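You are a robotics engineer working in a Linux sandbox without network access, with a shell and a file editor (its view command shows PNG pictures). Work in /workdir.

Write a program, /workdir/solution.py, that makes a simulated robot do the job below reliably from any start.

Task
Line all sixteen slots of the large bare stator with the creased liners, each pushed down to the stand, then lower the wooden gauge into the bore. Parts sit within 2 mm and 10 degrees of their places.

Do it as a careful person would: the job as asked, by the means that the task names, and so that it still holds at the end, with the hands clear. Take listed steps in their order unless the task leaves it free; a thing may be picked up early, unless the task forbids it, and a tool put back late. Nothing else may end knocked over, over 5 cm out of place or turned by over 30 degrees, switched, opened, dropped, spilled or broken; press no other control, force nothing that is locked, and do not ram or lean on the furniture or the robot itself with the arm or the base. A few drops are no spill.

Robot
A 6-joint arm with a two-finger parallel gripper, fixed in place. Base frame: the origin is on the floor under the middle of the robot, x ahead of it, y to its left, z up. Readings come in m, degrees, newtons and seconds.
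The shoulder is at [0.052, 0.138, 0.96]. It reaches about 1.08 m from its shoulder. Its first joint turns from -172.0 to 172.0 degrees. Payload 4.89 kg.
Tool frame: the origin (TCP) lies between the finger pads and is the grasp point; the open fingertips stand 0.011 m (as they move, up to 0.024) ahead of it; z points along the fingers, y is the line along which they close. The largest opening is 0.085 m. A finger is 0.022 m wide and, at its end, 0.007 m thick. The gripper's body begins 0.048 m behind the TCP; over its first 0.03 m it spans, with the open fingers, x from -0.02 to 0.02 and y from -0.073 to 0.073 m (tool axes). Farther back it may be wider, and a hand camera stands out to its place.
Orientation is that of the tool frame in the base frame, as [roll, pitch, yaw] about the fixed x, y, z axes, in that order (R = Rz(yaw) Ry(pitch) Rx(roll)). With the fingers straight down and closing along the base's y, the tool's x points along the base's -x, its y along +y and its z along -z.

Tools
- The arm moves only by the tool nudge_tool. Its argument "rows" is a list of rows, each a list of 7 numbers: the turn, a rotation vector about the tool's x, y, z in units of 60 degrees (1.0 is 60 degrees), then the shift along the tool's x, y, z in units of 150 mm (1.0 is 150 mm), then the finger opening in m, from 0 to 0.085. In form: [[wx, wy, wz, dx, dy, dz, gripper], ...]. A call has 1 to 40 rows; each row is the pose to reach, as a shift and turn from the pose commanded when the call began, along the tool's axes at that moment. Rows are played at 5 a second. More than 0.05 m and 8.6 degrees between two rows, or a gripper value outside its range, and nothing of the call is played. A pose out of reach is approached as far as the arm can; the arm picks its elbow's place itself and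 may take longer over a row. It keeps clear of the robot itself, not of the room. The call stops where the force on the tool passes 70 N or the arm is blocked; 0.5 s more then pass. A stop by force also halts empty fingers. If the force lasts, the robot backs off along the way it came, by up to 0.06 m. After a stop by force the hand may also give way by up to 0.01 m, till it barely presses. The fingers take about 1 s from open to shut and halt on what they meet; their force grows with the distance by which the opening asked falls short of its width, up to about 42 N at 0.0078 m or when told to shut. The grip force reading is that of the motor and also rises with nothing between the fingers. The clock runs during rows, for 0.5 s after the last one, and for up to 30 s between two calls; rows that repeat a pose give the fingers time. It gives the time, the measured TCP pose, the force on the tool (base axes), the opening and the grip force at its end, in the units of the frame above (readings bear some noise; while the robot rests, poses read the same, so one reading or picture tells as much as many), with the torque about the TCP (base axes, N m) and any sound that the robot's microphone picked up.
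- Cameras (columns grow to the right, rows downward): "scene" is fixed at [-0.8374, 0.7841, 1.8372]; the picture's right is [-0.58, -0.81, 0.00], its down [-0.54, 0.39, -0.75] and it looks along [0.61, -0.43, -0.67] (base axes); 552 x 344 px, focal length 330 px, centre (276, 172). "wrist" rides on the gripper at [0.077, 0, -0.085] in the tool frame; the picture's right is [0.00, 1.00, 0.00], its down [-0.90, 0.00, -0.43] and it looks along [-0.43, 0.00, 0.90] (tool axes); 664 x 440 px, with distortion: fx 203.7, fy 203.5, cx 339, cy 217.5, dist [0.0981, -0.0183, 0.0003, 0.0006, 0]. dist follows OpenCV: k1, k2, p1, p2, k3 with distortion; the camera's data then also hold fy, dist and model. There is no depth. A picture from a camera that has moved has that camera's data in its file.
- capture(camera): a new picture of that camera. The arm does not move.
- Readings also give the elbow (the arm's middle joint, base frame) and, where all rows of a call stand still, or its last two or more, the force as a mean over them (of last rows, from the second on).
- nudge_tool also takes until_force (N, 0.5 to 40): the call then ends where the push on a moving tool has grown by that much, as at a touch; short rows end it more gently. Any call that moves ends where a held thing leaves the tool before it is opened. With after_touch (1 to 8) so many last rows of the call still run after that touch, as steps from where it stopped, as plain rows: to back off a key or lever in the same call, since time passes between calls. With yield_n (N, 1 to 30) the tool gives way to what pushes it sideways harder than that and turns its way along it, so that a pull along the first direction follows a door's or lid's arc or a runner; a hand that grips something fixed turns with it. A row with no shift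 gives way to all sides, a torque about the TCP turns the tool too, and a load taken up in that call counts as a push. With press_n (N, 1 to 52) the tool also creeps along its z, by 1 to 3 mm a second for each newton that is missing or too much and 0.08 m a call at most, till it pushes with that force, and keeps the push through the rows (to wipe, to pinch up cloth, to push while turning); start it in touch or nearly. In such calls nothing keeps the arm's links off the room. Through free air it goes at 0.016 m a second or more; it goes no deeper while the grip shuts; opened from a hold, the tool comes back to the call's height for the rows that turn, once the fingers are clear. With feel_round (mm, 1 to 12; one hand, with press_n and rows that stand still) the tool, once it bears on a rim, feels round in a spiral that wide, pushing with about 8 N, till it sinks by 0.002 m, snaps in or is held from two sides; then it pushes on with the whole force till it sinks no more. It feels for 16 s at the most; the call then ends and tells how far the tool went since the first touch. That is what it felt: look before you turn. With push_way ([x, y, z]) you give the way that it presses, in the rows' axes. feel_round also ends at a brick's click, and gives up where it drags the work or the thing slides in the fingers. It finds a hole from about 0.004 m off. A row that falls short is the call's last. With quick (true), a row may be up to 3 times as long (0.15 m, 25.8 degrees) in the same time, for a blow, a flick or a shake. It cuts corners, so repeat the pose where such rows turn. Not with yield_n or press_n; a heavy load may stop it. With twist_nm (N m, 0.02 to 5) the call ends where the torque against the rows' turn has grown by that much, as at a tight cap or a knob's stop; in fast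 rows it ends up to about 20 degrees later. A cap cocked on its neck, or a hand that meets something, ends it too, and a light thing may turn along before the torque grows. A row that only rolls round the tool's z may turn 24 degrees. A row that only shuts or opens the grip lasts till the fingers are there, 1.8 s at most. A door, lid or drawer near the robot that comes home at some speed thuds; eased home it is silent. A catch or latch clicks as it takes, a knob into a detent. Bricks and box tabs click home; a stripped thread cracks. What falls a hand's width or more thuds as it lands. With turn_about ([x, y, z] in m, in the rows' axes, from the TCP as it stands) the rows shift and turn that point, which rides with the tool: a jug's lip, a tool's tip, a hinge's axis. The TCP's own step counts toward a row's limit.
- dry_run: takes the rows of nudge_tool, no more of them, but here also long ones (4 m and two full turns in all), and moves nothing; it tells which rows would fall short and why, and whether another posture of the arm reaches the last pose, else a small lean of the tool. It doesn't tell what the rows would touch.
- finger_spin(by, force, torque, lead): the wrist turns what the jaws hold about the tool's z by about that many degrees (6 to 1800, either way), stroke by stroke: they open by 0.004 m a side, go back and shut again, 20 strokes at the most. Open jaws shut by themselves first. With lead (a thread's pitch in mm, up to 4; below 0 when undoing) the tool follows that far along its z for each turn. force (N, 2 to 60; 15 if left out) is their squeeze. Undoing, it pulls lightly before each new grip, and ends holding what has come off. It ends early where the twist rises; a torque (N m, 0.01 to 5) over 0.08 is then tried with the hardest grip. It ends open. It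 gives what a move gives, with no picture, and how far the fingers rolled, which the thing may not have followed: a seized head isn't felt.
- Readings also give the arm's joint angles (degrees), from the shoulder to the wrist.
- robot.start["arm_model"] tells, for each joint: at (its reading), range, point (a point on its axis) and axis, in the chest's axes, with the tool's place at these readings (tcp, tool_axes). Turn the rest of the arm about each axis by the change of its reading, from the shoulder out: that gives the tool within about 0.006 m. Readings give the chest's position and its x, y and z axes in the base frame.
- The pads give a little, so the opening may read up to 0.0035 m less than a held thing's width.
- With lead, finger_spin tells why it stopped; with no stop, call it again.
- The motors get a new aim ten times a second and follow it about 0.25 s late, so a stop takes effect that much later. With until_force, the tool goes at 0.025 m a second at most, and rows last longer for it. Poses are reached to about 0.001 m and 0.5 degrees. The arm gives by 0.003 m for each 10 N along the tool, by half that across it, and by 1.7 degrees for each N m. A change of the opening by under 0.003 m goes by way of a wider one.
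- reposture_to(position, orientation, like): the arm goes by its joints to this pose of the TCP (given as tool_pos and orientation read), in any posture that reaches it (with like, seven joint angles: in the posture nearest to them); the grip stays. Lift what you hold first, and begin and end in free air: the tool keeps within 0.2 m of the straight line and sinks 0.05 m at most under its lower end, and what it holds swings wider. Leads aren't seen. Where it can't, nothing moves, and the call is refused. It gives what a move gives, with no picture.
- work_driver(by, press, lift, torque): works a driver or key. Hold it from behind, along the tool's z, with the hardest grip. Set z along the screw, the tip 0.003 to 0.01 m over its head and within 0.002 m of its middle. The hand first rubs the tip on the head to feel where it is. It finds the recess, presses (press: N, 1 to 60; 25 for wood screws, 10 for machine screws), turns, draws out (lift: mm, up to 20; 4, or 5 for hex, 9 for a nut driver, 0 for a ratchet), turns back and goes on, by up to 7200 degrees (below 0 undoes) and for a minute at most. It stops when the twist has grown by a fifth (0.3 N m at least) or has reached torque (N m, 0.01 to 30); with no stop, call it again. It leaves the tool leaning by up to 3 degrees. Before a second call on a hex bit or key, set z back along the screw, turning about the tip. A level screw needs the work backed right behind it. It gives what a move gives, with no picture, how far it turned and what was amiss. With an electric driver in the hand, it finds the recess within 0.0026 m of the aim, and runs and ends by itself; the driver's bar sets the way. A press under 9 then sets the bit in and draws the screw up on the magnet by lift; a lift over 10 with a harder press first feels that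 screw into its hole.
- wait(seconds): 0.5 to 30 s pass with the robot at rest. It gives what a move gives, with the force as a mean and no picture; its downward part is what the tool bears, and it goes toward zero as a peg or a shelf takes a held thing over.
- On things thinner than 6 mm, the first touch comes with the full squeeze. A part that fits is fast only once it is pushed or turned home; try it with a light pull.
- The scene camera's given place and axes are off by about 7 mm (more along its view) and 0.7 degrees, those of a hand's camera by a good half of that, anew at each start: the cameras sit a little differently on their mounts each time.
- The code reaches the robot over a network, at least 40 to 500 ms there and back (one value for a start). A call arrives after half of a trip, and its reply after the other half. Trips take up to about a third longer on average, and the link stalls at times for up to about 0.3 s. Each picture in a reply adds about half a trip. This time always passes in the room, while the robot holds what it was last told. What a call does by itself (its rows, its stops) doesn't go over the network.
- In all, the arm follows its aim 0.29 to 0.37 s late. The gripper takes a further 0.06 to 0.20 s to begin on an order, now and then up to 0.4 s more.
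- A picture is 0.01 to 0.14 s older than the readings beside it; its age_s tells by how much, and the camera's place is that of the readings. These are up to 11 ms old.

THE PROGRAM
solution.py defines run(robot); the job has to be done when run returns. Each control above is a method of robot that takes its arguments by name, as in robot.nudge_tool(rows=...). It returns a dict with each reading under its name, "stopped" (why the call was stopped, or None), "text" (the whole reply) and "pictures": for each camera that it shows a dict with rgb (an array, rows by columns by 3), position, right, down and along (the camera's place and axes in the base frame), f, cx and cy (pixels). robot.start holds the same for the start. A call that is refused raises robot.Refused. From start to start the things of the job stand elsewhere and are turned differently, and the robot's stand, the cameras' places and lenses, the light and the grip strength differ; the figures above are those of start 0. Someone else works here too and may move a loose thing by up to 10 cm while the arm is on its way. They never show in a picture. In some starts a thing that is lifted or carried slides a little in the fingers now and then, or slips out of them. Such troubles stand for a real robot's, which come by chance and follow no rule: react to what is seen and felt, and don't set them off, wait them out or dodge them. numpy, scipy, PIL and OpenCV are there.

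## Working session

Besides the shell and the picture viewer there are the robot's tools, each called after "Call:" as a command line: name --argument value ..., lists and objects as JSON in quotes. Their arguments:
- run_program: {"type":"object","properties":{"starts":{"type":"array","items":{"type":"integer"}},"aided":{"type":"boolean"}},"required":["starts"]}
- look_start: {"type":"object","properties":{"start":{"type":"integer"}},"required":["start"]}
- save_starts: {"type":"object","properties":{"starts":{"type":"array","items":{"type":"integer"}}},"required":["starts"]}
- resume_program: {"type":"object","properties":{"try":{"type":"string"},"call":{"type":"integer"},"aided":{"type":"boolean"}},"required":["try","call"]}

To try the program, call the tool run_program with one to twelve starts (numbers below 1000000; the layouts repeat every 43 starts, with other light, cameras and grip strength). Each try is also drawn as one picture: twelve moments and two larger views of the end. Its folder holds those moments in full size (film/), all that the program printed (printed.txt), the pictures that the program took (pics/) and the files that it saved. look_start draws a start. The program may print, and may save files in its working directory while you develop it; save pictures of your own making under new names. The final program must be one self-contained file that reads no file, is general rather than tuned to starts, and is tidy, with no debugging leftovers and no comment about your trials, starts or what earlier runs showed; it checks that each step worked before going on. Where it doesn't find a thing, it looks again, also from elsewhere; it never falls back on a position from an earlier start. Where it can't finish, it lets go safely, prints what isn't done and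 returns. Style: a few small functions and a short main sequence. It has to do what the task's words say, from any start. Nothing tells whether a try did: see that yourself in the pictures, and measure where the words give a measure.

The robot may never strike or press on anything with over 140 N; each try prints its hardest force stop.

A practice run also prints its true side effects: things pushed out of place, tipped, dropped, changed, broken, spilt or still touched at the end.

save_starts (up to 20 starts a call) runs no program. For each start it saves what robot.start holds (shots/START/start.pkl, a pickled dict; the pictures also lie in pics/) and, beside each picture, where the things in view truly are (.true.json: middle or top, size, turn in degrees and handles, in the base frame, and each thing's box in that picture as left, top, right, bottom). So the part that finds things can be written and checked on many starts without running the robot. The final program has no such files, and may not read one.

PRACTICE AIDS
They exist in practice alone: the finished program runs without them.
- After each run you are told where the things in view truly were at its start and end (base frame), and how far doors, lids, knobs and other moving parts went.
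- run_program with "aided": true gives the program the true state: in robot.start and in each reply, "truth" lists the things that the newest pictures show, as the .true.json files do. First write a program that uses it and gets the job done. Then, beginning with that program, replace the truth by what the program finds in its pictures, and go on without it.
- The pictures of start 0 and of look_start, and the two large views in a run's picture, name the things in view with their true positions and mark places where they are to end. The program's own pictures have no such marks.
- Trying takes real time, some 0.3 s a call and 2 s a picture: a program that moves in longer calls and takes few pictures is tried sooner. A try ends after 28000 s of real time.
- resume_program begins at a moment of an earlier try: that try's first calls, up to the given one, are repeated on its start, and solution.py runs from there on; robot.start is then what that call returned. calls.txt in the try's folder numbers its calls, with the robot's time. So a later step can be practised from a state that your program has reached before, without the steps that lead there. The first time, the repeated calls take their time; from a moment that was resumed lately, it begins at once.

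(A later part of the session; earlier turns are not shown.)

```bash
cd /workdir; cat src/d_liner.py src/e_bench.py src/f_plan.py
```

```text
# ---------------------------------------------------------------- liners

SECTION = mirrored([(-9.4, 1.85), (-7.65, 4.6), (2.8, 6.45), (6.1, 5.6), (8.5, 3.25), (9.4, 0)])
NORMALS = unit((np.roll(SECTION, -1, 0) - SECTION)[:, ::-1] * [-1, 1])
HALF_LENGTH = 0.025
RIM_GLARE = 1.5 * MM  # against the bench, a bright rim seems so much higher than it is
SEATED = SLOT_TURNS @ shift(0.0565, 0, HALF_LENGTH - STACK_HEIGHT)


class LinerOutline(Outline):
    """Both rims, and the creases and lips that run between them."""

    def __init__(self):
        creases = [(np.r_[corner, -0.023], np.r_[corner, 0.023]) for corner in SECTION]
        super().__init__(chain(SECTION, HALF_LENGTH) + chain(SECTION, -HALF_LENGTH) + creases, 4 * MM, thin=True)

    def seen_from(self, eyes):
        facing = eyes[:, :2] @ NORMALS.T > (SECTION * NORMALS).sum(1)
        rims = [facing[:, :-1] | (eyes[:, 2:] * end > HALF_LENGTH) for end in (1, -1)]
        creases = facing != np.roll(facing, 1, 1)
        creases[:, [0, -1]] |= facing[:, -1:]
        return np.hstack(rims + [creases])[:, self.index]


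LINER = LinerOutline()
RIM = Outline(chain(SECTION, HALF_LENGTH), 3 * MM, thin=True)
LINER_BODY = np.array([[*(scale * corner), z] for scale in (0.25, 0.5, 0.75, 0.95)
                       for corner in np.linspace(SECTION, np.roll(SECTION, 1, 0), 6).reshape(-1, 2)
                       for z in np.linspace(-HALF_LENGTH, HALF_LENGTH, 26)])


def distance_to(liner, points):
    """Roughly how far points lie outside of a liner."""
    x, y, z = np.abs(apply(inv(liner), points)).T
    return np.maximum(np.hypot(np.maximum(x - 3 * MM, 0), y) - 7 * MM, z - HALF_LENGTH)


def is_upright(liner):
    return abs(liner[2, 2]) > np.cos(8 * DEG)


def nearest_views(views, point, count=6):
    clear = [view for view in views if past_fingers(apply(inv(view.pose), point[None]))[0]]
    return sorted(clear, key=lambda view: np.linalg.norm(view.pose[:3, 3] - point))[:count]


def fit_liner(views, guess, mm, tilt):
    """Fit a liner near a guess, whichever way its slit faces."""
    tries = [fit(LINER, views, guess @ turn("z", angle), mm, [tilt, tilt, 20], count=80, rounds=5)
             for angle in np.arange(6) * np.pi / 3]
    tries = sorted(tries, key=lambda found: -found[1])[:3]
    if tries[0][1] < 0.3:
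        return tries[0]
    return max((fit(LINER, views, pose, np.divide(mm, 2), [tilt / 2, tilt / 2, 8], count=120, rounds=8)
                for pose, _ in tries), key=lambda found: found[1])


def slot_rises(views, stator):
    """How far the liner in each slot stands above its seat; NaN where the slot is empty."""
    rises, steps = [], shift(*grid([-0.7, 0, 0.7], [-0.5, 0, 0.5], np.arange(-4, 42, 2)).T * MM)
    for slot in stator @ SEATED:
        near = nearest_views(views, slot[:3, 3], 8)
        guess = slot @ steps[RIM.match(near, slot @ steps).argmax()]
        rim, score = fit(RIM, near, guess, [0.5, 0.5, 1], [0, 0, 2], count=80, rounds=5)
        rise = rim[2, 3] - slot[2, 3]
        log("  rise", score, rise * 1000) if score < 0.6 or -0.005 < rise < -0.002 or rise > 0.002 else 0
        rises.append(rise if rise > -4 * MM and score > 0.55 else np.nan)
    return np.array(rises)


def standing_liners(views, relief, level):
    """Liners that stand show as narrow peaks of the relief."""
    peaks = (relief.heights - relief.opened(0.03) > 0.012) & (relief.heights > level + 0.03)
    for top, area in relief.blobs(peaks):
        near, middle = nearest_views(views, top), np.r_[top[:2], max(top[2] - HALF_LENGTH, level + HALF_LENGTH)]
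        if 10 * MM ** 2 < area < 700 * MM ** 2 and near:
            yield fit_liner(near, frame(middle), [2.5, 2.5, 2], 0)


def lying_liners(views, points):
    """Liners that lie or lean show as strips of pale points."""
    while len(points):
        tree = cKDTree(points)
        crowd = tree.query_ball_point(points, 0.01, return_length=True)
        seed = points[crowd.argmax()]
        near, seen_in = points[tree.query_ball_point(seed, 0.05)], nearest_views(views, seed)
        if crowd.max() < 25 or not seen_in:
            return

        def filled(steps):
            x, y, z = np.moveaxis(apply(inv(laid(steps)), near[::2]), -1, 0)
            return np.exp(-((x * x + y * y) / 0.007 ** 2) ** 2 - (z / HALF_LENGTH) ** 8).sum(1) / 150

        def laid(steps):
            return frame(seed) @ turn("z", steps[..., 5]) @ turn("y", np.pi / 2) @ offset(steps * [1, 1, 1, 0, 1, 0])

        strip = laid(max((search(filled, [0.003, 0.005, 0.012, 0, 0.55, 0.4], np.eye(6)[5] * angle, count=100, rounds=8)
                          for angle in np.arange(4) * np.pi / 4), key=lambda found: found[1])[0])
        pose, score = fit_liner(seen_in, shift(z=-3 * MM) @ strip, [2, 2, 3], 5)
        yield pose, score
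        points = points[(distance_to(pose, points) > 3 * MM) & (np.linalg.norm(points - seed, axis=1) > 0.01)]


def find_liners(views, points, pale, stator, inserted):
    """The loose liners, of which there are as many as slots without one."""
    level, liners = stator[2, 3] - STATOR_HEIGHT, list(inserted)

    def keep(pose, score, least):
        log("  seen", pose, score) if least - 0.1 < score < least + 0.08 or (score > least and not is_upright(pose)) else 0
        if score > least and all(distance_to(other, pose[None, :3, 3]) > 0 for other in liners):
            liners.append(pose)

    x, y, _ = apply(inv(stator), points).T
    within = (x < 0.145) & (np.abs(y) < 0.5)
    for holes in (0, 0.012):
        for pose, score in standing_liners(views, Relief(stator[:3, 3], points[within], holes), level):
            keep(pose, score, 0.53)
        for liner in liners:
            within &= distance_to(liner, points) > 4 * MM
    points = points[within & pale & (points[:, 2] > level + 5 * MM)]
    whites = Relief(stator[:3, 3], points)
    whites.heights = cv2.dilate(whites.opened(0.03), disc(0.03))
    strips = lying_liners(views, points[points[:, 2] > whites.under(points) + 4 * MM])
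    for pose, score in islice(strips, 28 - len(liners) if len(liners) < 16 else 0):
        # Unlike the edge of a white box, a liner has few pale points round it.
        gaps = distance_to(pose, points)
        keep(pose, score - 0.4 * (np.abs(gaps - 6.5 * MM) < 2.5 * MM).sum() / max((gaps < 9 * MM).sum(), 1), 0.54)
        if len(liners) == 16:
            break
    return liners[len(inserted):]


# ---------------------------------------------------------------- room for the hand

def block(x, y, z, step):
    """A grid of points, in mm, that fills a box and its mirror image across the grip."""
    points = grid(*[np.linspace(a, b, int(np.ceil((b - a) / step)) + 1) for a, b in (x, y, z)]) * MM
    return np.r_[points, points * [1, -1, 1]]


TIP = 0.024
FINGERS = np.r_[block((-11, 11), (0.1, 7.5), (13, 24), 4), block((-11, 11), (0.1, 13), (-10, 9), 6.5),
                block((-11, 11), (0.1, 17), (-15, -15), 6), block((-11, 11), (0.1, 26), (-20, -20), 6),
                block((-12, 12), (0.1, 31), (-26, -26), 7), block((-14, 14), (0.1, 42), (-45, -36), 9),
                block((-20, 20), (0.1, 6), (-44, -20), 8)]
HOUSING = np.r_[block((-20, 20), (0, 60), (-50, -50), 12), block((-20, 20), (0, 70), (-85, -62), 14),
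                block((-38, 38), (0, 38), (-200, -75), 20), block((45, 100), (0, 24), (-115, -72), 12)]
JOINT = np.array([[*xy, z] for radius, z in ((0.06, -0.02), (0.04, -0.06)) for xy in arc(radius, 0, 2 * np.pi, 16)])


def drawn_back(width):
    """The fingers swing on links, so their tips draw back as they open."""
    return 0.057 - np.sqrt(0.057 ** 2 - (width / 2 - 0.006) ** 2)


def hand_points(tools, widths):
    """Points of the fingers at their openings, and of the rest of the hand a little lower than it is."""
    widths = np.broadcast_to(widths, len(tools))[:, None, None]
    fingers = FINGERS + widths / 2 * np.sign(FINGERS) * [0, 1, 0] - drawn_back(widths) * UP
    outer, inner, side, _ = wrist(tools[:, :3, 3], tools[:, :3, 2])
    joints = [centre[:, None] + JOINT for centre in (outer, inner, inner - 0.134 * side)]
    return np.hstack([apply(tools, fingers), np.hstack([apply(tools, HOUSING), *joints]) - 6 * MM * UP])


class Bench:
    """What a survey shows: loose liners, lined slots and the height of everything else."""

    def __init__(self, views, stator):
        self.views, self.stator, self.level = views, stator, stator[2, 3] - STATOR_HEIGHT
        self.slots, self.rises, self.latest = stator @ SEATED, slot_rises(views, stator), []
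        points, pale = surface_points(views, self.level)
        self.liners = find_liners(views, points, pale, stator, self.inserted())
        for liner in self.liners + self.inserted():
            points = points[distance_to(liner, points) > 4 * MM]
        self.relief = Relief(stator[:3, 3], points)
        self.fill_gaps()

    def fill_gaps(self):
        """Small gaps are as high as their edges; what was not seen at the back is taken to rise steeply."""
        heights = self.relief.heights
        gap, nearest = ndimage.distance_transform_edt(heights == 0, CELL, return_indices=True)
        heights = np.where(heights < self.level + 0.011, self.level, heights)[tuple(nearest)]
        x, y = np.moveaxis((self.relief.places() - self.stator[:2, 3]) @ self.stator[:2, :2], -1, 0)
        self.relief.heights = np.float32(np.where(x > 0.14, heights + 3 * gap, np.where(gap < 0.015, heights, self.level)))
        # The stator's shape is known better than it is seen: bore, teeth, corners with bolts, stand and the bench around.
        radius, square, stand = np.hypot(x, y), np.maximum(abs(x), abs(y)), STATOR_HEIGHT - STACK_HEIGHT
        self.known = np.select([radius < 0.045, radius < 0.074, square < 0.074, square < 0.091, square < 0.099],
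                               self.level + np.array([stand, STATOR_HEIGHT, STATOR_HEIGHT + 0.004, stand, 0]))
        self.inland = ndimage.distance_transform_edt((gap < 0.015) | (self.known > 0), CELL)

    @property
    def empty(self):
        return np.isnan(self.rises)

    def inserted(self):
        return list(raised(self.slots, self.rises)[~self.empty])

    def in_bore(self, liner):
        x, y, z = (inv(self.stator) @ liner)[:3, 3]
        return np.hypot(x, y) < 0.044 and z < 0

    def heights(self, without=None, hopeful=False):
        """The relief with the liners. Stereo fattens things a little; hopeful takes that off."""
        heights = self.relief.heights.copy()
        if hopeful:
            heights = cv2.erode(heights, disc(0.008)) - 3 * MM
            heights[heights < self.level + 0.01] = self.level
        heights = np.float32(np.where(self.known > 0, self.known, heights))
        for liner in self.liners + self.inserted():
            if liner is not without:
                body = np.float32(apply(liner, LINER_BODY))
                np.maximum.at(heights, self.relief.cells(body), body[:, 2])
        return heights

    def room(self, tools, widths, without=None):
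        """For each tool pose, 0 where it does not fit, 1 where it may, up to 5 where it is 6 mm from everything."""
        room, heights = np.zeros(len(tools), int), self.heights(without)
        margins = [self.heights(without, True)] + [cv2.dilate(heights, disc(width)) for width in (0, 0.004, 0.008, 0.012)]
        usable = np.flatnonzero(in_reach(tools) & in_reach(raised(tools, 0.06)))
        for first in range(0, len(usable), 500):
            part = usable[first:first + 500]
            points = hand_points(tools[part], np.broadcast_to(widths, len(tools))[part])
            cells = self.relief.cells(points)
            room[part] = sum((points[..., 2] > margin[cells] + 0.5 * MM).all(1) for margin in margins)
        return room

    def free_spots(self):
        """Places on the bare bench, well inside its edges, the roomiest in front of the stator first."""
        spots = apply(self.stator, grid(np.arange(-0.24, 0.1, 0.015), np.arange(-0.3, 0.3, 0.015), [-STATOR_HEIGHT]))
        cells = self.relief.cells(spots)
        clear = ndimage.distance_transform_edt(self.heights() < self.level + MM, CELL)[cells]
        away = np.linalg.norm(spots - apply(self.stator, np.array([[-0.17, 0, -STATOR_HEIGHT]])), axis=1)
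        order = np.argsort(0.1 * away - np.minimum(clear, 0.055))
        return spots[order[((clear > 0.018) & (self.inland[cells] > 0.06))[order]]][:25]

    def viewpoint(self, point, height, roll, ahead=0.0):
        """A pose with room for the open hand from which the camera looks down on a point."""
        tools = np.array([over(point, height + higher, np.clip(roll + more * DEG, -2.8, 2.8), ahead=ahead)
                          for higher in (0, 0.02, 0.05, 0.1) for more in (0, 60, -60, 120, -120)])
        return tools[self.room(raised(tools, -0.008), OPEN).argmax()]


def survey(arm, stator):
    """Three zigzag rows of pictures over the bench; each survey is placed a little differently."""
    views, jitter = [], RNG.uniform(-0.02, 0.02, 2)
    TAG[0] = "survey"
    for x, height, roll, lean, way in ((-0.31, 0.105, 0, 0, 1), (-0.14, 0.105, 0, 0, -1), (0.05, 0.12, 165, 14, 1)):
        for k, y in enumerate(np.linspace(-0.31, 0.31, 15)[::way]):
            place = apply(stator, np.array([[*(jitter + [x + 0.028 * (k % 2 - 0.5), y]), 0]]))[0]
            arm.move(over(place, height, roll * DEG, lean * DEG), OPEN)
            views.append(arm.look())
    TAG[0] = ""
    return views


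def round_the_bore(bench, tools, load):
    """Bend a way so that its load passes over the slots rather than over the open bore, unless it is bound there."""
    places = flat(apply(tools, load).mean(1) - bench.stator[:3, 3])
    inside = 1 + np.flatnonzero(abs(places[1:-1]) < 0.06)
    if len(inside) and abs(places[-1]) > 0.044:
        first, last = places[inside[0] - 1], places[inside[-1] + 1]
        angles = np.angle(first) + np.angle(last / first) * np.linspace(0, 1, len(inside) + 2)[1:-1]
        bends = 0.064 * np.exp(1j * angles) - places[inside]
        tools[inside] = shift(bends.real, bends.imag) @ tools[inside]
    return tools


def travel(arm, bench, goal, opening=None, load=np.zeros((0, 3))):
    """Rise, cross over and come down to a pose. A load, given as points, is carried as low as things allow."""
    ceiling = np.maximum(cv2.dilate(bench.heights(), disc(0.03)), bench.level + (0 if len(load) else 0.066)) + 0.012
    tools = np.r_[arm.aim[None], path(arm.aim, goal, 0.02)]
    tools = round_the_bore(bench, tools, load) if len(load) else tools
    points = np.concatenate([hand_points(tools, max(arm.width, opening or 0)), apply(tools, load)], 1)
    lifts = (ceiling[bench.relief.cells(points)] - points[..., 2]).max(1)
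    lifts[[0, -1]] = np.maximum(lifts[[0, -1]], 0)
    heights = np.minimum(tools[:, 2, 3] + (lifts if len(load) else np.maximum(lifts, 0)), 1.0)
    heights = np.minimum(np.maximum.accumulate(heights), np.maximum.accumulate(heights[::-1])[::-1])
    stops = [pulled_in(tool) for tool in raised(tools, ndimage.maximum_filter1d(heights, 3) - tools[:, 2, 3])]
    for leg, width in ((stops[:1], None), (stops[1:], opening), ([goal], opening)):
        if not np.allclose(leg[-1], arm.aim, atol=2 * MM) and not arm.move(leg[-1], width, 0.03, via=leg[:-1]):
            log("  blocked", leg[-1], arm.pose)
            raise Lost("the arm did not get where it should")


# ---------------------------------------------------------------- choosing grips

Pick = namedtuple("Pick", "cost liner grip width opening")


def across_pads(grips):
    """Where the middle of a liner lies between the pads, and how wide it is there."""
    across = apply(grips, np.c_[SECTION, np.zeros(len(SECTION))])[..., 1]
    return (across.max(-1) + across.min(-1)) / 2, np.ptp(across, axis=-1) + 0.7 * MM


def side_grips(step, pitches, holds, depths, asides=(0,)):
    """Grips on the walls: the liner's pose in the tool's frame, its width there and a cost.

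    The first value of each list is the one preferred. Pads that close at a slant to the
    walls would turn the liner, so such grips cost more.
    """
    spin, pitch, hold, depth, aside = grid(np.arange(0, 360, step), pitches, holds, depths, asides).T
    grips = inv(shift(z=HALF_LENGTH - hold) @ turn("z", spin * DEG) @ DOWN @ shift(aside)
                @ turn("y", pitch * DEG) @ shift(z=depth - TIP))
    middles, widths = across_pads(grips)
    slant = np.interp(np.abs((spin + 90) % 180 - 90), [0, 10, 15, 35, 45, 60, 75], [1.5, 1.5, 5, 5, 1, 0.3, 0])
    costs = slant + abs(pitch - pitches[0]) / 12 + 100 * abs(hold - holds[0]) + 300 * (abs(depth - depths[0]) + abs(aside))
    return shift(y=-middles) @ grips, widths, costs


def end_grips():
    """Grips on both ends, for a liner that lies close beside something."""
    spin, depth, aside = grid(np.arange(0, 360, 10), [0.005, 0.002, 0], np.arange(-0.008, 0.009, 0.002)).T
    tools = turn("z", spin * DEG) @ turn("x", np.pi / 2) @ shift(aside, 0, depth - TIP + drawn_back(2 * HALF_LENGTH))
    return inv(tools), np.full(len(tools), 2 * HALF_LENGTH), 1.5 + 100 * abs(aside) - 300 * depth


FROM_ABOVE = side_grips(15, [0, -12, 12, -24, 24], [0.015, 0.011], [0], [0, -0.005, 0.005])
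FROM_ASIDE = side_grips(10, [68, 76, 60, 50, 38], [0.014, 0.009], [0.003, 0.001, 0.005, -0.001])
ANYHOW = [np.concatenate(both) for both in zip(side_grips(10, [90, 75, 105], [0.025, 0.014, 0.004], [0.005, 0.003, 0.001, -0.001]),
                                               end_grips())]
HEADINGS = turn("z", np.arange(0, 360, 15) * DEG)
STANDING = raised(HEADINGS, HALF_LENGTH)
LYING = np.concatenate([raised(HEADINGS, 0.0065) @ turn("y", np.pi / 2) @ turn("z", side * DEG) for side in (90, -90)])


def ranked_picks(bench, liner, family):
    """The grips of a family that fit on a liner where it is, at either end, the best first."""
    picks = []
    for pose, slack in product((liner, liner @ DOWN), (8 * MM, 4 * MM)):
        tools = pose @ inv(family[0])
        sensible = (tools[:, 2, 2] < -0.64) & (np.abs(tools[:, 2, 1]) < 0.45) & (pose[2, 2] > -0.3)
        tools, grips, widths, costs = (each[sensible] for each in (tools, *family))
        costs = (costs + np.array([np.inf, 9, 5, 2.5, 1, 0])[bench.room(tools, widths + slack, without=liner)]
                 + 2 * (1 + tools[:, 2, 2]) + 8 * np.abs(tools[:, 2, 1]) + 0.1 * np.abs(roll_of(tools))
                 + 700 * (8 * MM - slack) + RNG.uniform(0, 0.2, len(tools)))
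        picks += [Pick(cost, pose, grip, width, width + slack)
                  for cost, grip, width in zip(costs, grips, widths) if cost < np.inf]
    return sorted(picks, key=lambda pick: pick.cost)


def choose_slot(bench, pick):
    """An empty slot that the liner can reach in this grip: far ones first, and on the side that it comes from."""
    tools, places = bench.slots @ inv(pick.grip), flat(bench.slots[:, :3, 3] - bench.stator[:3, 3])
    usable = bench.empty & in_reach(raised(tools, 0.02)) & in_reach(raised(tools, 0.07))
    for liner in bench.liners:
        usable &= distance_to(liner, raised(bench.slots, 0.025)[:, :3, 3]) > 0.016
    detours = np.abs(np.angle(places / flat(pick.liner[:3, 3] - bench.stator[:3, 3])))
    merits = np.linalg.norm(bench.slots[:, :3, 3] - SHOULDER, axis=1) - 0.03 * detours
    return int((merits * usable).argmax()) if usable.any() else None


def choose_spot(bench, grip, width, attitudes, drop=0.0):
    """A pose in which a held liner can be put on the bench with the wrist at ease, and with no more than a drop."""
    poses = (frame(bench.free_spots())[:, None] @ attitudes).reshape(-1, 4, 4)
    tools = poses @ inv(grip)
    drops = np.clip(bench.level - hand_points(tools, width + 0.016)[..., 2].min(1) - MM, 0, 6 * MM)
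    room = bench.room(raised(tools, drops + 2 * MM), width + 0.016)
    twist = np.abs((wrist(tools[:, :3, 3], tools[:, :3, 2])[2] * tools[:, :3, 2]).sum(-1))
    costs = (np.arange(len(poses)) / len(attitudes) / 25 + twist ** 2 + 0.1 * np.abs(roll_of(tools))
             + 3 * tools[:, 2, 2] - room + 500 * drops)
    usable = (room > 2) & (drops <= drop)
    return poses[np.where(usable, costs, np.inf).argmin()] if usable.any() else None


def plan(bench, liner):
    """The best pick for a liner, and how to put it down for another grip if it cannot go into a slot."""
    picks = ranked_picks(bench, liner, FROM_ABOVE)
    direct = [pick for pick in picks[:60] if choose_slot(bench, pick) is not None]
    options = [(pick, None) for pick in direct[:1]]
    for detour, family, attitudes in ((3, FROM_ABOVE, STANDING), (3, FROM_ASIDE, STANDING), (6, ANYHOW, LYING)):
        if all(pick.cost > detour for pick, _ in options):
            picks = (pick for pick in ranked_picks(bench, liner, family)[:12]
                     if choose_spot(bench, pick.grip, pick.width, attitudes) is not None)
            options += [(pick._replace(cost=pick.cost + detour), attitudes) for pick in islice(picks, 1)]
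    return min(options, key=lambda option: option[0].cost, default=None)


def next_job(bench):
    """A liner in the bore comes first, while there is room round it; then those that stand, the farthest first."""
    jobs = []
    for liner in sorted(bench.liners, key=lambda pose: (not bench.in_bore(pose), not is_upright(pose),
                                                        -np.linalg.norm(pose[:3, 3] - SHOULDER))):
        jobs += [(*job, liner) for job in [plan(bench, liner)] if job]
        if jobs and jobs[-1][0].cost < (14 if bench.in_bore(jobs[-1][2]) else 4):
            return jobs[-1]
    return min(jobs, key=lambda job: job[0].cost, default=None)


# ---------------------------------------------------------------- choosing pushes

SQUARE = np.array([x + 1j * y for x, y in grid(*[np.linspace(-1, 1, 5)] * 2) if max(abs(x), abs(y)) == 1])
STRIDE, STRIDES = 0.008, 18


def value_at(bench, field, places):
    return field[bench.relief.cells(np.stack([places.real, places.imag], -1))]


def ease_of_grip(bench, liner, bottom):
    """For each place, by how much it is too near to things, too far from the robot or too near to an edge."""
    ground = bench.heights(liner)
    margins = [ndimage.distance_transform_edt(ground < bottom + height, CELL) - radius
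               for height, radius in ((0.006, 0.026), (0.035, 0.044), (0.052, 0.065))]
    margins.append(0.89 - abs(flat(bench.relief.places()) - flat(SHOULDER)))
    brink = np.minimum(bench.inland - 0.06, ndimage.distance_transform_edt(ground > bottom - 0.025, CELL) - 0.01)
    return np.minimum(margins, 0).sum(0) + 10 * np.minimum(brink, 0)


def shoved(bench, liner, bottom, tools, ways):
    """Foretell, stride by stride, where the liner's ends get as fingertips slide on; zero once it jams."""
    length, width, spread = (HALF_LENGTH - 0.009) * abs(flat(liner[:3, 2])) + 0.009, 0.009, 0.015
    walls = ((bench.heights(liner, hopeful=True) > bottom + 6 * MM)
             & (Relief(bench.stator[:3, 3], apply(liner, LINER_BODY)).heights == 0))
    ways_out = CELL * flat(np.moveaxis(ndimage.distance_transform_edt(walls, return_indices=True)[1] - np.indices(walls.shape), 0, -1))
    fingers = flat(apply(tools, np.c_[0.011 * SQUARE.real, 0.007 * SQUARE.imag, np.full(16, TIP)]))
    place = flat(liner[:3, 3] + RNG.normal(0, MM, (len(tools), 1, 3)))
    heading = np.exp(1j * RNG.normal(np.angle(flat(liner[:3, 2])), 0.05, place.shape))
    free = np.ones(place.shape, bool)
    for step in range(8 * STRIDES):
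        if step % 8 == 0:
            yield free * (place + heading * length * np.array([-0.6, 0, 0.6]))
        fingers = fingers + STRIDE / 8 * ways
        local, rim = (fingers - place) / heading, place + heading * (length * SQUARE.real + 1j * width * SQUARE.imag)
        depths = np.maximum([length - abs(local.real), width - abs(local.imag)], 0)
        normals = -heading * np.where(depths[0] < depths[1], np.sign(local.real), 1j * np.sign(local.imag))
        pushes = np.c_[depths.min(0) * (0.7 * normals + 0.4 * ways), value_at(bench, ways_out, rim)]
        twists = (np.conj(np.c_[fingers, rim] - place) * pushes).imag / spread
        shares = abs(pushes) ** 2 / (abs(pushes) ** 2 + twists ** 2 + 1e-12) / np.maximum((pushes != 0).sum(1, keepdims=True), 1)
        place = place + (shares * pushes).sum(1, keepdims=True)
        heading = heading * np.exp(1j * (shares * twists).sum(1, keepdims=True) / spread)
        free &= depths.min(0).max(1, keepdims=True) < 5 * MM


def plan_push(bench, liner):
    """The stroke of the shut fingers that leaves a liner easiest to grip: its gain, first tool pose and shift."""
    bottom = apply(liner, LINER_BODY)[:, 2].min()
    course, back, aside = RNG.uniform([0, 0.015, -0.025], [2 * np.pi, 0.05, 0.025], (12000, 3)).T
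    courses = frame(np.r_[liner[:2, 3], bottom + 5 * MM]) @ turn("z", course)
    leans = offset(np.clip(RNG.normal(0, [0, 0, 0, 0.2, 0.2, 0], (len(back), 6)), -0.4, 0.4))
    tools = courses @ shift(-back, aside) @ leans @ turn("z", RNG.integers(0, 4, len(back)) * np.pi / 2) @ DOWN @ shift(z=-TIP)
    room = bench.room(tools, 0.0)
    usable = np.flatnonzero(room > 1)[:1000]
    if len(usable) == 0:
        return 0, None, None
    tools, shifts = tools[usable], courses[usable, :3, 0] * STRIDE * np.arange(STRIDES)[:, None, None]
    rooms = np.minimum.accumulate(bench.room((frame(shifts) @ tools).reshape(-1, 4, 4), 0.0, liner).reshape(STRIDES, -1))
    ends = np.array([list(shoved(bench, liner, bottom, tools, flat(shifts[1])[:, None] / STRIDE)) for _ in range(4)])
    ease = value_at(bench, ease_of_grip(bench, liner, bottom), ends)
    ease = ease.max(-1) + ease.mean(-1)
    gains = np.where(ends[..., 0] == 0, -0.005, ease - ease[:, :1]).mean(0) - 0.03 * np.linalg.norm(shifts, axis=-1)
    gains *= np.array([0, 0.3, 0.7, 0.9, 1, 1])[np.minimum(rooms, room[usable])]
    stride, best = np.unravel_index(gains.argmax(), gains.shape)
    KEEP["ends"] = ends[:, stride, best]
    return gains[stride, best], tools[best], shifts[stride, best]
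```

```bash
cd /workdir; cat src/g_act.py src/h_gauge.py src/i_main.py; cat dev/logger.py dev/show.sh
```

```text
# ---------------------------------------------------------------- handling liners

MISSES = 1.4 * MM * np.array([(0, 0), (0, 0), (1, 0), (-1, 0), (0, 1), (0, -1), (1, 1), (-1, -1), (1, -1), (-1, 1)])


def look_closer(arm, bench, pick):
    """The liner's pose from two close pictures."""
    views, tool = [], pick.liner @ inv(pick.grip)
    for pose in (bench.viewpoint(pick.liner[:3, 3], 0.085, roll_of(tool)), raised(tool, 0.06)):
        travel(arm, bench, pose, OPEN)
        views.append(arm.look())
    standing = abs(pick.liner[2, 2]) > 0.9999
    liner, score = fit(LINER, views, pick.liner, [1.2, 1.2, 1.5], [0, 0, 5] if standing else [3, 3, 5])
    log("closer", score, inv(pick.liner) @ liner)
    if score < (0.55 if standing else 0.5):
        raise Lost("a liner is no longer where it was")
    if standing:
        views += nearest_views(bench.views + bench.latest, liner[:3, 3], 8)
        liner = raised(fit(RIM, views, liner, [1.2, 1.2, 2], [0, 0, 5], prior=0.001)[0], -RIM_GLARE)
        log("  rim", liner)
        if abs(liner[2, 3] - HALF_LENGTH - bench.level) < 4 * MM:
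            liner[2, 3] = bench.level + HALF_LENGTH
    return liner


def pinched(grips):
    """The same grips with the liner midway between the pads."""
    return shift(y=-np.where(np.abs(grips[..., 1, 2]) > 0.7, grips[..., 1, 3], across_pads(grips)[0])) @ grips


def pick_up(arm, bench, pick):
    """Grip a liner and lift it; gives its pose in the tool's frame."""
    liner = look_closer(arm, bench, pick)
    tool = liner @ inv(pick.grip)
    arm.move(opening=pick.opening, rest=2)
    if arm.move(raised(tool, 0.03), step=5 * MM, until_force=5):
        arm.centre(tool)
    # A liner that lies is only held well if the fingertips reach down to what it lies on.
    if not (arm.descend(tool[2, 3] + 5 * MM, 3 * MM, 3)
            and arm.descend(tool[2, 3] - (0 if is_upright(liner) else 4 * MM), 1.5 * MM, 3)):
        log("  touch", (arm.pose[2, 3] - tool[2, 3]) * 1000)
        if arm.pose[2, 3] - tool[2, 3] > 3 * MM:
            raise Lost("the fingers came down on something")
        arm.move(raised(arm.aim, 0.5 * MM + drawn_back(pick.opening) - drawn_back(pick.width)))
    grip = pinched(inv(arm.pose) @ liner)
    arm.move(opening=0.0, rest=2)
    log("pick", (inv(tool) @ arm.pose)[:3, 3] * 1000, "width", arm.width * 1000, pick.width * 1000, arm.reply["gripper_force"], grip)
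    if abs(arm.width - pick.width) > 7 * MM or not arm.move(raised(arm.aim, 0.022), step=0.011):
        raise Lost("a grip on a liner failed")
    return grip


def in_hand(arm, grip):
    """See whether the held liner has slid, and where to. One picture does not tell how deep it lies."""
    if arm.width < 6 * MM:
        raise Lost("a liner slipped out of the fingers")
    view, tool, pads = arm.look(), arm.pose, shift(z=0.015)

    def slid(steps):
        turned = pinched(grip @ turn("z", steps[..., 5]))
        return pads @ offset(steps * [1, 1, 0, 1, 1, 0]) @ inv(pads) @ turned

    def score(steps):
        grips = slid(steps)
        doubts = np.c_[steps[:, [1, 3, 4, 5]] / [0.5 * MM, DEG, 2 * DEG, 3 * DEG],
                       (across_pads(grips)[1] - arm.width) / (0.4 * MM)]
        return LINER.match([view], tool @ grips, held=True) - 0.003 * np.minimum(doubts ** 2, 25).sum(1)

    starts = grid(np.arange(-14, 15) * MM, [0], [0], [0], [-0.1, 0, 0.1], np.arange(-4, 5) / 6)
    step, merit = max((search(score, [MM, 0.4 * MM, 0, 0.7 * DEG, 2 * DEG, 4 * DEG], start, 0.001, 150, 10)
                       for start in starts[np.argsort(-score(starts))[:4]]), key=lambda found: found[1])
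    seen = step.copy()
    # The grip as planned is better known than a picture shows it, so only clear changes count.
    if abs(step[4]) < 4 * DEG:
        step[[0, 4]] = step[0] + step[4] * apply(inv(pads) @ grip, -HALF_LENGTH * UP[None])[0, 2], 0
    step *= np.abs(step) > [1.5 * MM, 1, 1, 1, 0, 8 * DEG]
    log("in hand", merit, "moved", abs(step[0]) * 1000 + abs(step[4:]).sum() / DEG, seen[:3] * 1000, seen[3:] / DEG, "w", arm.width * 1000, slid(step))
    return slid(step)


def carry(arm, bench, grip, liner):
    """Bring the held liner to a pose; gives its pose in the tool's frame on arrival."""
    travel(arm, bench, liner @ inv(grip), load=apply(grip, LINER_BODY[::25]))
    return in_hand(arm, grip) if arm.width < 0.03 else grip


def feel_in(arm, tool, grip, depth):
    """Lower what is held past a pose at the mouth of a hole; tells how far it sank.

    The tool gives way sideways, and where the thing wedges, it turns the way that the hole twists it.
    """
    if arm.move(raised(tool, 0.004), step=4 * MM, until_force=3):
        arm.centre(tool)
        log("  hover", (arm.pose - tool)[:3, 3] * 1000)
        arm.descend(tool[2, 3] - 3 * MM, 1.2 * MM, 4, yield_n=1)
    for _ in range(5):
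        if arm.pose[2, 3] > tool[2, 3] - MM or arm.descend(tool[2, 3] - depth, 2.5 * MM, 9, yield_n=1):
            break
        if arm.pose[2, 3] < tool[2, 3] - depth + 7 * MM:
            break
        axis = frame((arm.aim @ grip)[:3, 3])
        twist = arm.reply["wrist_torque"] + np.cross((arm.aim - axis)[:3, 3], arm.reply["contact_force"])
        log("  wedged", (tool - arm.pose)[2, 3] * 1000, twist[2])
        arm.move(axis @ turn("z", np.copysign(3.5 * DEG, twist[2])) @ inv(axis) @ arm.aim)
    return tool[2, 3] - arm.pose[2, 3]


def insert(arm, bench, grip, slot):
    """Lower the held liner into a slot; tells whether it went in, and its pose in the tool's frame."""
    mouth = raised(slot, STACK_HEIGHT)
    grip = carry(arm, bench, grip, raised(mouth, 0.021))
    for miss in MISSES[:6]:
        tool = mouth @ inv(grip) @ shift(*miss)
        depth = min(0.022, apply(tool, FINGERS)[:, 2].min() - bench.stator[2, 3] - 0.012)
        if not in_reach(tool) or depth < 0.01:
            break
        sunk = feel_in(arm, tool, grip, depth)
        log("  insert", miss * 1000, (inv(mouth) @ arm.pose @ grip @ [0, 0, -HALF_LENGTH, 1] + [0, 0, HALF_LENGTH, 0])[:3] * 1000, depth * 1000, arm.reply["contact_force"])
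        if sunk > 8 * MM:
            return True, grip
        arm.move(raised(arm.aim, 0.022 + max(sunk, 0)), step=0.01)
        # The height at which it met the stator's face tells how deep it lies in the fingers.
        grip = in_hand(arm, inv(tool) @ raised(tool @ grip, sunk if sunk < 3 * MM else 0))
    return False, grip


def push_home(arm, bench, index):
    """Press a liner down with shut fingers till its top is felt at the seated height."""
    rise = bench.rises[index]
    tool = rolled(bench.slots[index, :3, 3] + (HALF_LENGTH + TIP) * UP, -UP, roll_of(arm.aim))
    if np.linalg.norm((arm.aim - tool)[:2, 3]) > 0.03:
        travel(arm, bench, raised(tool, rise + 0.012), 0.0)
    arm.move(raised(tool, rise + 0.008), 0.0, rest=3)
    for force in (6, 20):
        touched = not arm.descend(tool[2, 3] - 0.004 - force * 0.3 * MM, 2.5 * MM, force)
        bench.rises[index] = max(0, arm.pose[2, 3] - tool[2, 3])
        log("  push", touched, (arm.pose[2, 3] - tool[2, 3]) * 1000)
        if bench.rises[index] < 2 * MM:
            break
    arm.move(raised(arm.aim, 0.025))
    if not touched:
        raise Lost("a liner was not felt in its slot")


def put_down(arm, bench, grip, width, attitudes):
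    """Put the held liner on a free spot; gives its pose there."""
    spot = choose_spot(bench, grip, width, attitudes, drop=6 * MM)
    if spot is None:
        raise Lost("there is no free spot for a liner")
    tool = spot @ inv(carry(arm, bench, grip, raised(spot, 0.03)))
    if arm.move(raised(tool, 0.008), step=5 * MM, until_force=3):
        arm.move(raised(tool, -0.012), step=1.5 * MM, until_force=2)
    log("  put", (arm.pose[2, 3] - tool[2, 3]) * 1000, spot, "tool", tool, roll_of(tool) / DEG)
    arm.move(opening=width + 0.014, rest=3)
    arm.move(raised(arm.aim, 0.04), step=0.01)
    views = []
    for ahead in (0, 0.06):
        travel(arm, bench, bench.viewpoint(spot[:3, 3], 0.085, 0, ahead), OPEN)
        views.append(arm.look())
    bench.latest = views
    liner, score = fit_liner(views, spot, [3, 3, 2], 0 if is_upright(spot) else 4)
    log("  stood", score, inv(spot) @ liner)
    if score < 0.62:
        raise Lost("a liner did not stay as it was put")
    return liner


def rake(arm, bench, liner):
    """Draw a liner that lies along the bore's wall to the middle with one fingertip; tells whether it lay so."""
    across = unit(np.cross(liner[:3, 2], UP))
    aside = (liner - bench.stator)[:3, 3] @ across
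    if not bench.in_bore(liner) or abs(liner[2, 2]) > 0.3 or abs(aside) < 0.012:
        return False
    middle = frame(bench.stator[:3, 3] + (0.011 - STACK_HEIGHT) * UP, np.c_[np.cross(across, -UP), across, -UP])
    if abs(roll_of(middle)) > np.pi / 2:
        middle, aside = middle @ turn("z", np.pi), -aside
    side = np.sign(aside)
    tool = (middle @ shift(y=side * min(abs(aside) + 0.012, 0.0325)) @ turn("x", -side * 14 * DEG)
            @ shift(0, -side * 0.013, -TIP))
    travel(arm, bench, raised(tool, 0.06), 0.026)
    arm.centre(tool)
    arm.descend(tool[2, 3] - 6 * MM, 2 * MM, 4)
    short = (arm.pose - tool)[2, 3]
    log("sweep rake", aside * 1000, short * 1000)
    if short < 8 * MM:
        arm.move(raised(middle, max(short - 4 * MM, -8 * MM)) @ shift(z=-TIP), step=2 * MM, until_force=20)
    arm.move(raised(arm.aim, 0.06), step=0.01)
    return True


def push_clear(arm, bench, liners, least):
    """Push the liner that gains most by it into the open; tells whether one gained enough."""
    if any(rake(arm, bench, liner) for liner in liners):
        return True
    gain, tool, way = max((plan_push(bench, liner) for liner in liners), key=lambda push: push[0], default=(0, 0, 0))
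    if gain <= least:
        return False
    travel(arm, bench, raised(tool, 0.06), 0.0)
    arm.centre(tool)
    touched = not arm.descend(tool[2, 3], 2 * MM, 2.5)
    log("sweep", tool, way * 1000, gain * 1000, touched, (arm.pose - tool)[2, 3] * 1000)
    if arm.pose[2, 3] < tool[2, 3] + 7 * MM:
        arm.move(frame(way + touched * 0.5 * MM * UP) @ arm.aim, step=4 * MM, until_force=6)
        log("  swept", (arm.pose - tool)[:3, 3] * 1000)
    arm.move(raised(arm.aim, 0.06), step=0.01)
    return True


def line_slots(arm, bench):
    """Put the loose liners into the empty slots and push each one home."""
    for _ in range(60):
        if not bench.empty.any():
            return check_slots(arm, bench)
        job = next_job(bench)
        awkward = bench.liners if job is None else [job[2]] if job[0].cost > RNG.uniform(10, 14) else []
        if push_clear(arm, bench, awkward, 4 * MM if job else 0):
            raise Lost("a liner had to be pushed into the open")
        if job is None:
            break
        pick, attitudes, liner = job
        log("job", pick.liner, "cost", pick.cost, "kind", None if attitudes is None else len(attitudes), "tool", pick.liner @ inv(pick.grip))
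        grip = pick_up(arm, bench, pick)
        bench.liners = [other for other in bench.liners if other is not liner]
        index, inside = choose_slot(bench, pick), False
        if attitudes is None:
            inside, grip = insert(arm, bench, grip, bench.slots[index])
        if inside:
            bench.rises[index] = (arm.pose @ grip)[2, 3] - bench.slots[index, 2, 3]
            arm.move(opening=pick.width + 0.01, rest=2)
            arm.move(raised(arm.aim, 0.025))
            push_home(arm, bench, index)
            log("LINED", index, (~bench.empty).sum())
        else:
            bench.liners.append(put_down(arm, bench, grip, pick.width, STANDING if attitudes is None else attitudes))
    raise Lost(f"{bench.empty.sum()} slots are still empty")


def views_around(arm, bench, point, height):
    views = []
    for roll in (-150, -50, 50, 150):
        travel(arm, bench, bench.viewpoint(point, height, roll * DEG, ahead=0.02), OPEN)
        views.append(arm.look())
    return views


def check_slots(arm, bench):
    """See that all sixteen liners are in, and feel once more for those that seem to stand high."""
    bench.rises = slot_rises(views_around(arm, bench, bench.stator[:3, 3], 0.07), bench.stator)
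    log("CHECK", bench.rises * 1000)
    for index in np.flatnonzero(bench.rises > 2 * MM):
        push_home(arm, bench, index)
    if not (bench.rises <= 2 * MM).all():
        raise Lost("not all liners are down on the stand")


# ---------------------------------------------------------------- gauge

GAUGE_HEIGHT = 0.0745  # the gauge's frame lies on top of its handle
GAUGE = Outline(chain(arc(0.0435, 0, 2 * np.pi, 48), -0.032) + 2 * chain(arc(0.0135, 0, 2 * np.pi, 24), -0.0022), 0.01)
GAUGE_FOOT = np.c_[arc(0.044, 0, 2 * np.pi, 24), np.full(25, -GAUGE_HEIGHT)]


def fit_gauge(views, guess):
    """The gauge near a guess, taken to stand upright unless it clearly leans, and its score."""
    gauge, score = fit(GAUGE, views, guess, [3, 3, 3], [4, 4, 0])
    return fit(GAUGE, views, frame(gauge[:3, 3]), [1.5] * 3, [0] * 3) if gauge[2, 2] > np.cos(4 * DEG) else (gauge, score)


def look_at_gauge(arm, bench, guess):
    gauge, score = fit_gauge(views_around(arm, bench, guess[:3, 3], 0.06), guess)
    log("gauge closer", gauge, score)
    if score < 0.46:
        raise Lost("the gauge is not where it should be")
    return gauge


def find_gauge(bench, seat):
    """The gauge shows as a plateau on something wider, unless it has been dropped into the bore."""
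    plateaus = bench.relief.blobs(bench.relief.opened(0.036) - bench.relief.opened(0.11) > 0.02)
    across, tilts = np.arange(-27, 28, 3) * MM, np.array([-9, 0, 9]) * DEG
    steps, fits = offset(grid(across, across, [-6 * MM, 0, 6 * MM], tilts, tilts, [0])), []
    places = [top + 0.031 * UP for top, area in plateaus if area > 0.03 ** 2]
    for place in places + [seat[:3, 3] + z * UP for z in (0.003, 0.021, 0.039)]:
        views = nearest_views(bench.views, place)
        if len(views) == 6:
            guesses = frame(place) @ steps
            fits.append(fit_gauge(views, guesses[GAUGE.match(views, guesses).argmax()]))
    gauge, score = max(fits, key=lambda found: found[1], default=(None, 0))
    log("gauge", gauge, score)
    if score < 0.42:
        raise Lost("the gauge was not found")
    return gauge


def grip_gauge(arm, bench, gauge):
    """Take the gauge by its handle, leaning out to it where it is far; gives its pose in the tool's frame."""
    upright = rolled(gauge[:3, 3], -gauge[:3, 2], 0.0)
    ways = upright @ shift(z=TIP) @ turn("y", np.arange(0, -25, -8) * DEG) @ shift(z=-TIP)
    tool = ways[in_reach(raised(ways, 0.09)).argmax()]
    travel(arm, bench, raised(tool, 0.035), 0.045)
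    arrived = arm.move(tool, step=4 * MM, rest=2, until_force=4)
    grip = inv(arm.pose) @ upright @ DOWN
    arm.move(opening=0.0 if arrived else None, rest=3)
    log("gauge grip", arm.width, grip)
    if not 0.02 < arm.width < 0.031:
        raise Lost("the grip on the gauge failed")
    return shift(y=-grip[1, 3]) @ grip


def gauge_in_hand(arm, grip):
    """See whether the held gauge has slid, and where to."""
    view, tool = arm.look(), arm.pose
    step, score = search(lambda steps: GAUGE.match([view], tool @ offset(steps) @ grip, held=True),
                         [3 * MM, 0, 3 * MM, 0, 5 * DEG, 0])
    log("gauge in hand", score, step[:3] * 1000, step[4] / DEG)
    if arm.width < 0.02:
        raise Lost("the gauge slipped out of the fingers")
    return offset(step) @ grip if np.linalg.norm(step[:3]) > 2.5 * MM or abs(step[4]) > 2 * DEG else grip


def lower_gauge(arm, bench, grip, seat):
    """Lower the held gauge into the bore, feeling round where it catches; tells whether it went down."""
    for _ in range(3):
        travel(arm, bench, raised(seat, 0.06) @ inv(grip), load=apply(grip, GAUGE_FOOT))
        grip = gauge_in_hand(arm, grip)
        tool = seat @ inv(grip)
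        arm.move(raised(tool, 0.055), step=5 * MM)
        arm.centre(tool)
        arm.descend(tool[2, 3] - 5 * MM, 2 * MM, 3)
        for _ in range(2):
            log("  gauge insert", (arm.pose - tool)[:3, 3] * 1000)
            if arm.pose[2, 3] > tool[2, 3] + 2 * MM:
                arm.move(rest=4, press_n=8, feel_round=4)
        if arm.pose[2, 3] < tool[2, 3] + 8 * MM:
            return True
        arm.move(raised(arm.aim, tool[2, 3] + 0.06 - arm.aim[2, 3]), step=5 * MM, yield_n=2)
    return False


def set_gauge(arm, bench):
    """Put the gauge into the bore, down to the stand, and see that it is there."""
    seat = rolled(bench.stator[:3, 3] + (GAUGE_HEIGHT - STACK_HEIGHT) * UP, -UP, 0.0) @ DOWN
    gauge = find_gauge(bench, seat)
    bench.known[abs(flat(bench.relief.places()) - flat(gauge[:3, 3])) < 0.044] = gauge[2, 3]
    for _ in range(3):
        gauge = look_at_gauge(arm, bench, gauge)
        if np.linalg.norm((gauge - seat)[:2, 3]) < 5 * MM and gauge[2, 3] < seat[2, 3] + 2 * MM:
            return
        grip = grip_gauge(arm, bench, gauge)
        if not lower_gauge(arm, bench, grip, seat):
            spot = frame(bench.free_spots()[0] + (GAUGE_HEIGHT + 0.02) * UP, seat[:3, :3])
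            travel(arm, bench, spot @ inv(grip), load=apply(grip, GAUGE_FOOT))
            break
        arm.move(opening=0.045, rest=3)
        arm.move(raised(arm.aim, 0.05))
        gauge = seat
    raise Lost("the gauge is not down in the bore")


# ---------------------------------------------------------------- the job

def let_go(arm):
    """Set down whatever is held, open the fingers and lift the hand clear."""
    if arm.opening == 0 and arm.width > 5 * MM:
        with suppress(Lost):
            arm.descend(arm.aim[2, 3] - 0.15, 3 * MM, 3)
    arm.move(opening=min(OPEN, max(arm.opening, arm.width + 0.01)), rest=2)
    arm.move(pulled_in(raised(arm.aim, max(0, 0.92 - arm.aim[2, 3]))), step=0.02)


def persevere(step, arm, bench):
    """Do a step, surveying the bench anew after each trouble for as long as the job gets on."""
    setbacks, fewest = 0, 16
    while True:
        try:
            log("SURVEY", len(bench.liners), (~bench.empty).sum())
            step(arm, bench)
            return bench
        except Lost as trouble:
            log("LOST", trouble)
            setbacks = 1 if bench.empty.sum() < fewest else setbacks + 1
            fewest = min(fewest, bench.empty.sum())
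            if setbacks > PATIENCE:
                raise Unfinished(trouble) from None
            print(f"Looking again: {trouble}.")
            let_go(arm)
            bench = Bench(survey(arm, bench.stator), bench.stator)


def run(robot):
    arm, undone = Arm(robot), "the slots are not all lined and the gauge is not in the bore"
    TAG[0] = "cal"
    try:
        stator = calibrate(arm, find_stator(arm))
        KEEP.update(stator=stator, mount=arm.mount); log("stator", stator)
        bench = persevere(line_slots, arm, Bench(survey(arm, stator), stator))
        undone = "the slots are lined, but the gauge is not in the bore"
        persevere(set_gauge, arm, bench)
        print("All sixteen slots are lined and the gauge is in the bore.")
    except (Unfinished, Lost, robot.Refused) as trouble:
        print(f"Not done: {undone} ({trouble}).")
    with suppress(Lost, robot.Refused):
        let_go(arm)

# ==== dev harness
import pickle, time
np.set_printoptions(precision=2, suppress=True, linewidth=220)
LOG, TAG = [], [""]
_f = [None]
def _fmt(v):
    if isinstance(v, np.ndarray) and v.shape == (4, 4):
        return "<%s z%s x%s>" % ((v[:3, 3] * 1000).round(1), v[:3, 2].round(3), v[:3, 0].round(2))
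    if isinstance(v, (float, np.floating)): return "%.3f" % v
    if isinstance(v, (list, tuple)): return "[" + " ".join(_fmt(k) for k in v) + "]"
    return str(v)
CALLS = [0]
def log(*a):
    if _f[0] is None: _f[0] = open("log.txt", "w")
    _f[0].write("c%d p%d " % (CALLS[0], len(LOG)) + " ".join(_fmt(v) for v in a) + "\n"); _f[0].flush()
class Spy:
    def __init__(s, robot): s.r = robot; s.start = robot.start; s.Refused = robot.Refused; s.last = robot.start
    def capture(s, camera):
        CALLS[0] += 1
        r = s.r.capture(camera=camera)
        if camera == "wrist":
            p = dict(r["pictures"]["wrist"]); p["png"] = cv2.imencode(".png", p.pop("rgb"))[1]
            LOG.append(dict(picture=p, truth=r.get("truth"), tag=TAG[0], call=CALLS[0], last={k: v for k, v in s.last.items() if k not in ("pictures", "truth")}))
        return r
    def __getattr__(s, name):
        def call(**kw):
            CALLS[0] += 1
            s.last = r = getattr(s.r, name)(**kw)
            if (r["stopped"] and "as much as was asked" not in r["stopped"]) or "out of reach" in r["text"] or "sound" in r["text"]: log("  reply:", r["stopped"], "|", [l for l in r["text"].split("\n") if "reach" in l or "sound" in l])
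            return r
        return call
KEEP = {}
_run = run
def run(robot):
    t = time.process_time()
    try: _run(Spy(robot))
    finally:
        log("cpu", time.process_time() - t)
        pickle.dump(dict(log=LOG, **KEEP), open("log.pkl", "wb"))
LYING_FIRST = False
DROPS = [0]
_pick_up = pick_up
def pick_up(arm, bench, pick):
    """Test aid: drop the last few standing liners on their way, to practise the recovery."""
    if DROPS[0] and sum(map(is_upright, bench.liners)) <= DROPS[0]:
        n, DROPS[0] = DROPS[0], 0
        rng = np.random.default_rng(int(abs(arm.mount[0]) * 1e7))
        for k in range(n):
            job = next_job(bench)
            if not job or job[1] is not None: break
            pick, _, liner = job
            grip = _pick_up(arm, bench, pick)
            bench.liners = [o for o in bench.liners if o is not liner]
            slot = bench.slots[rng.choice(np.flatnonzero(bench.empty))] if k % 2 else bench.slots[rng.integers(16)]
            goal = rolled(slot[:3, 3] + (STACK_HEIGHT + 0.025 + grip[2, 3]) * UP, -UP, roll_of(arm.aim))
            if k % 2:
                travel(arm, bench, frame(rng.normal(0, 0.002, 3)) @ goal @ turn("y", rng.normal(0, 0.08)), load=apply(grip, LINER_BODY[::25])); arm.move(opening=0.04, rest=3)
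            else:
                here = arm.aim[:3, 3] * [1, 1, 0] + goal[2, 3] * UP; d = goal[:3, 3] - here; L = np.linalg.norm(d)
                start = frame(-unit(d) * min(L, rng.uniform(0.07, 0.22))) @ raised(goal, 0.005)
                travel(arm, bench, start, load=apply(grip, LINER_BODY[::25])); arm.move(frame(unit(d) * 0.14) @ start, 0.045)
            log("DROPPED", k)
            arm.move(raised(arm.aim, 0.04))
        raise Lost("injected")
    return _pick_up(arm, bench, pick)
BORE = [0]
_insert = insert
def insert(arm, bench, grip, slot):
    """Test aid: drop the last liners into the bore."""
    if BORE[0] and bench.empty.sum() <= 5:
        BORE[0] -= 1
        rng = np.random.default_rng(CALLS[0])
        goal = frame(np.r_[rng.uniform(-0.022, 0.022, 2), 0.046] + bench.stator[:3, 3], slot[:3, :3]) @ inv(grip)
        travel(arm, bench, goal, load=apply(grip, LINER_BODY[::25]))
        arm.move(frame(np.r_[rng.normal(0, 0.012, 2), 0]) @ goal @ turn("y", 0.15), 0.04, step=0.01, rest=3)
        log("DROPPED", 0)
        raise Lost("injected")
    return _insert(arm, bench, grip, slot)
show () 
{ 
    awk -v a=$2 -v b=$3 '{n=substr($1,2)+0} n>=a && n<=b' runs/$1/log.txt | grep -v "rise\|seen" | sed 's/ z\[0\. 0\. 1\.\]//; s/  */ /g' | cut -c1-${4:-215}
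}
```

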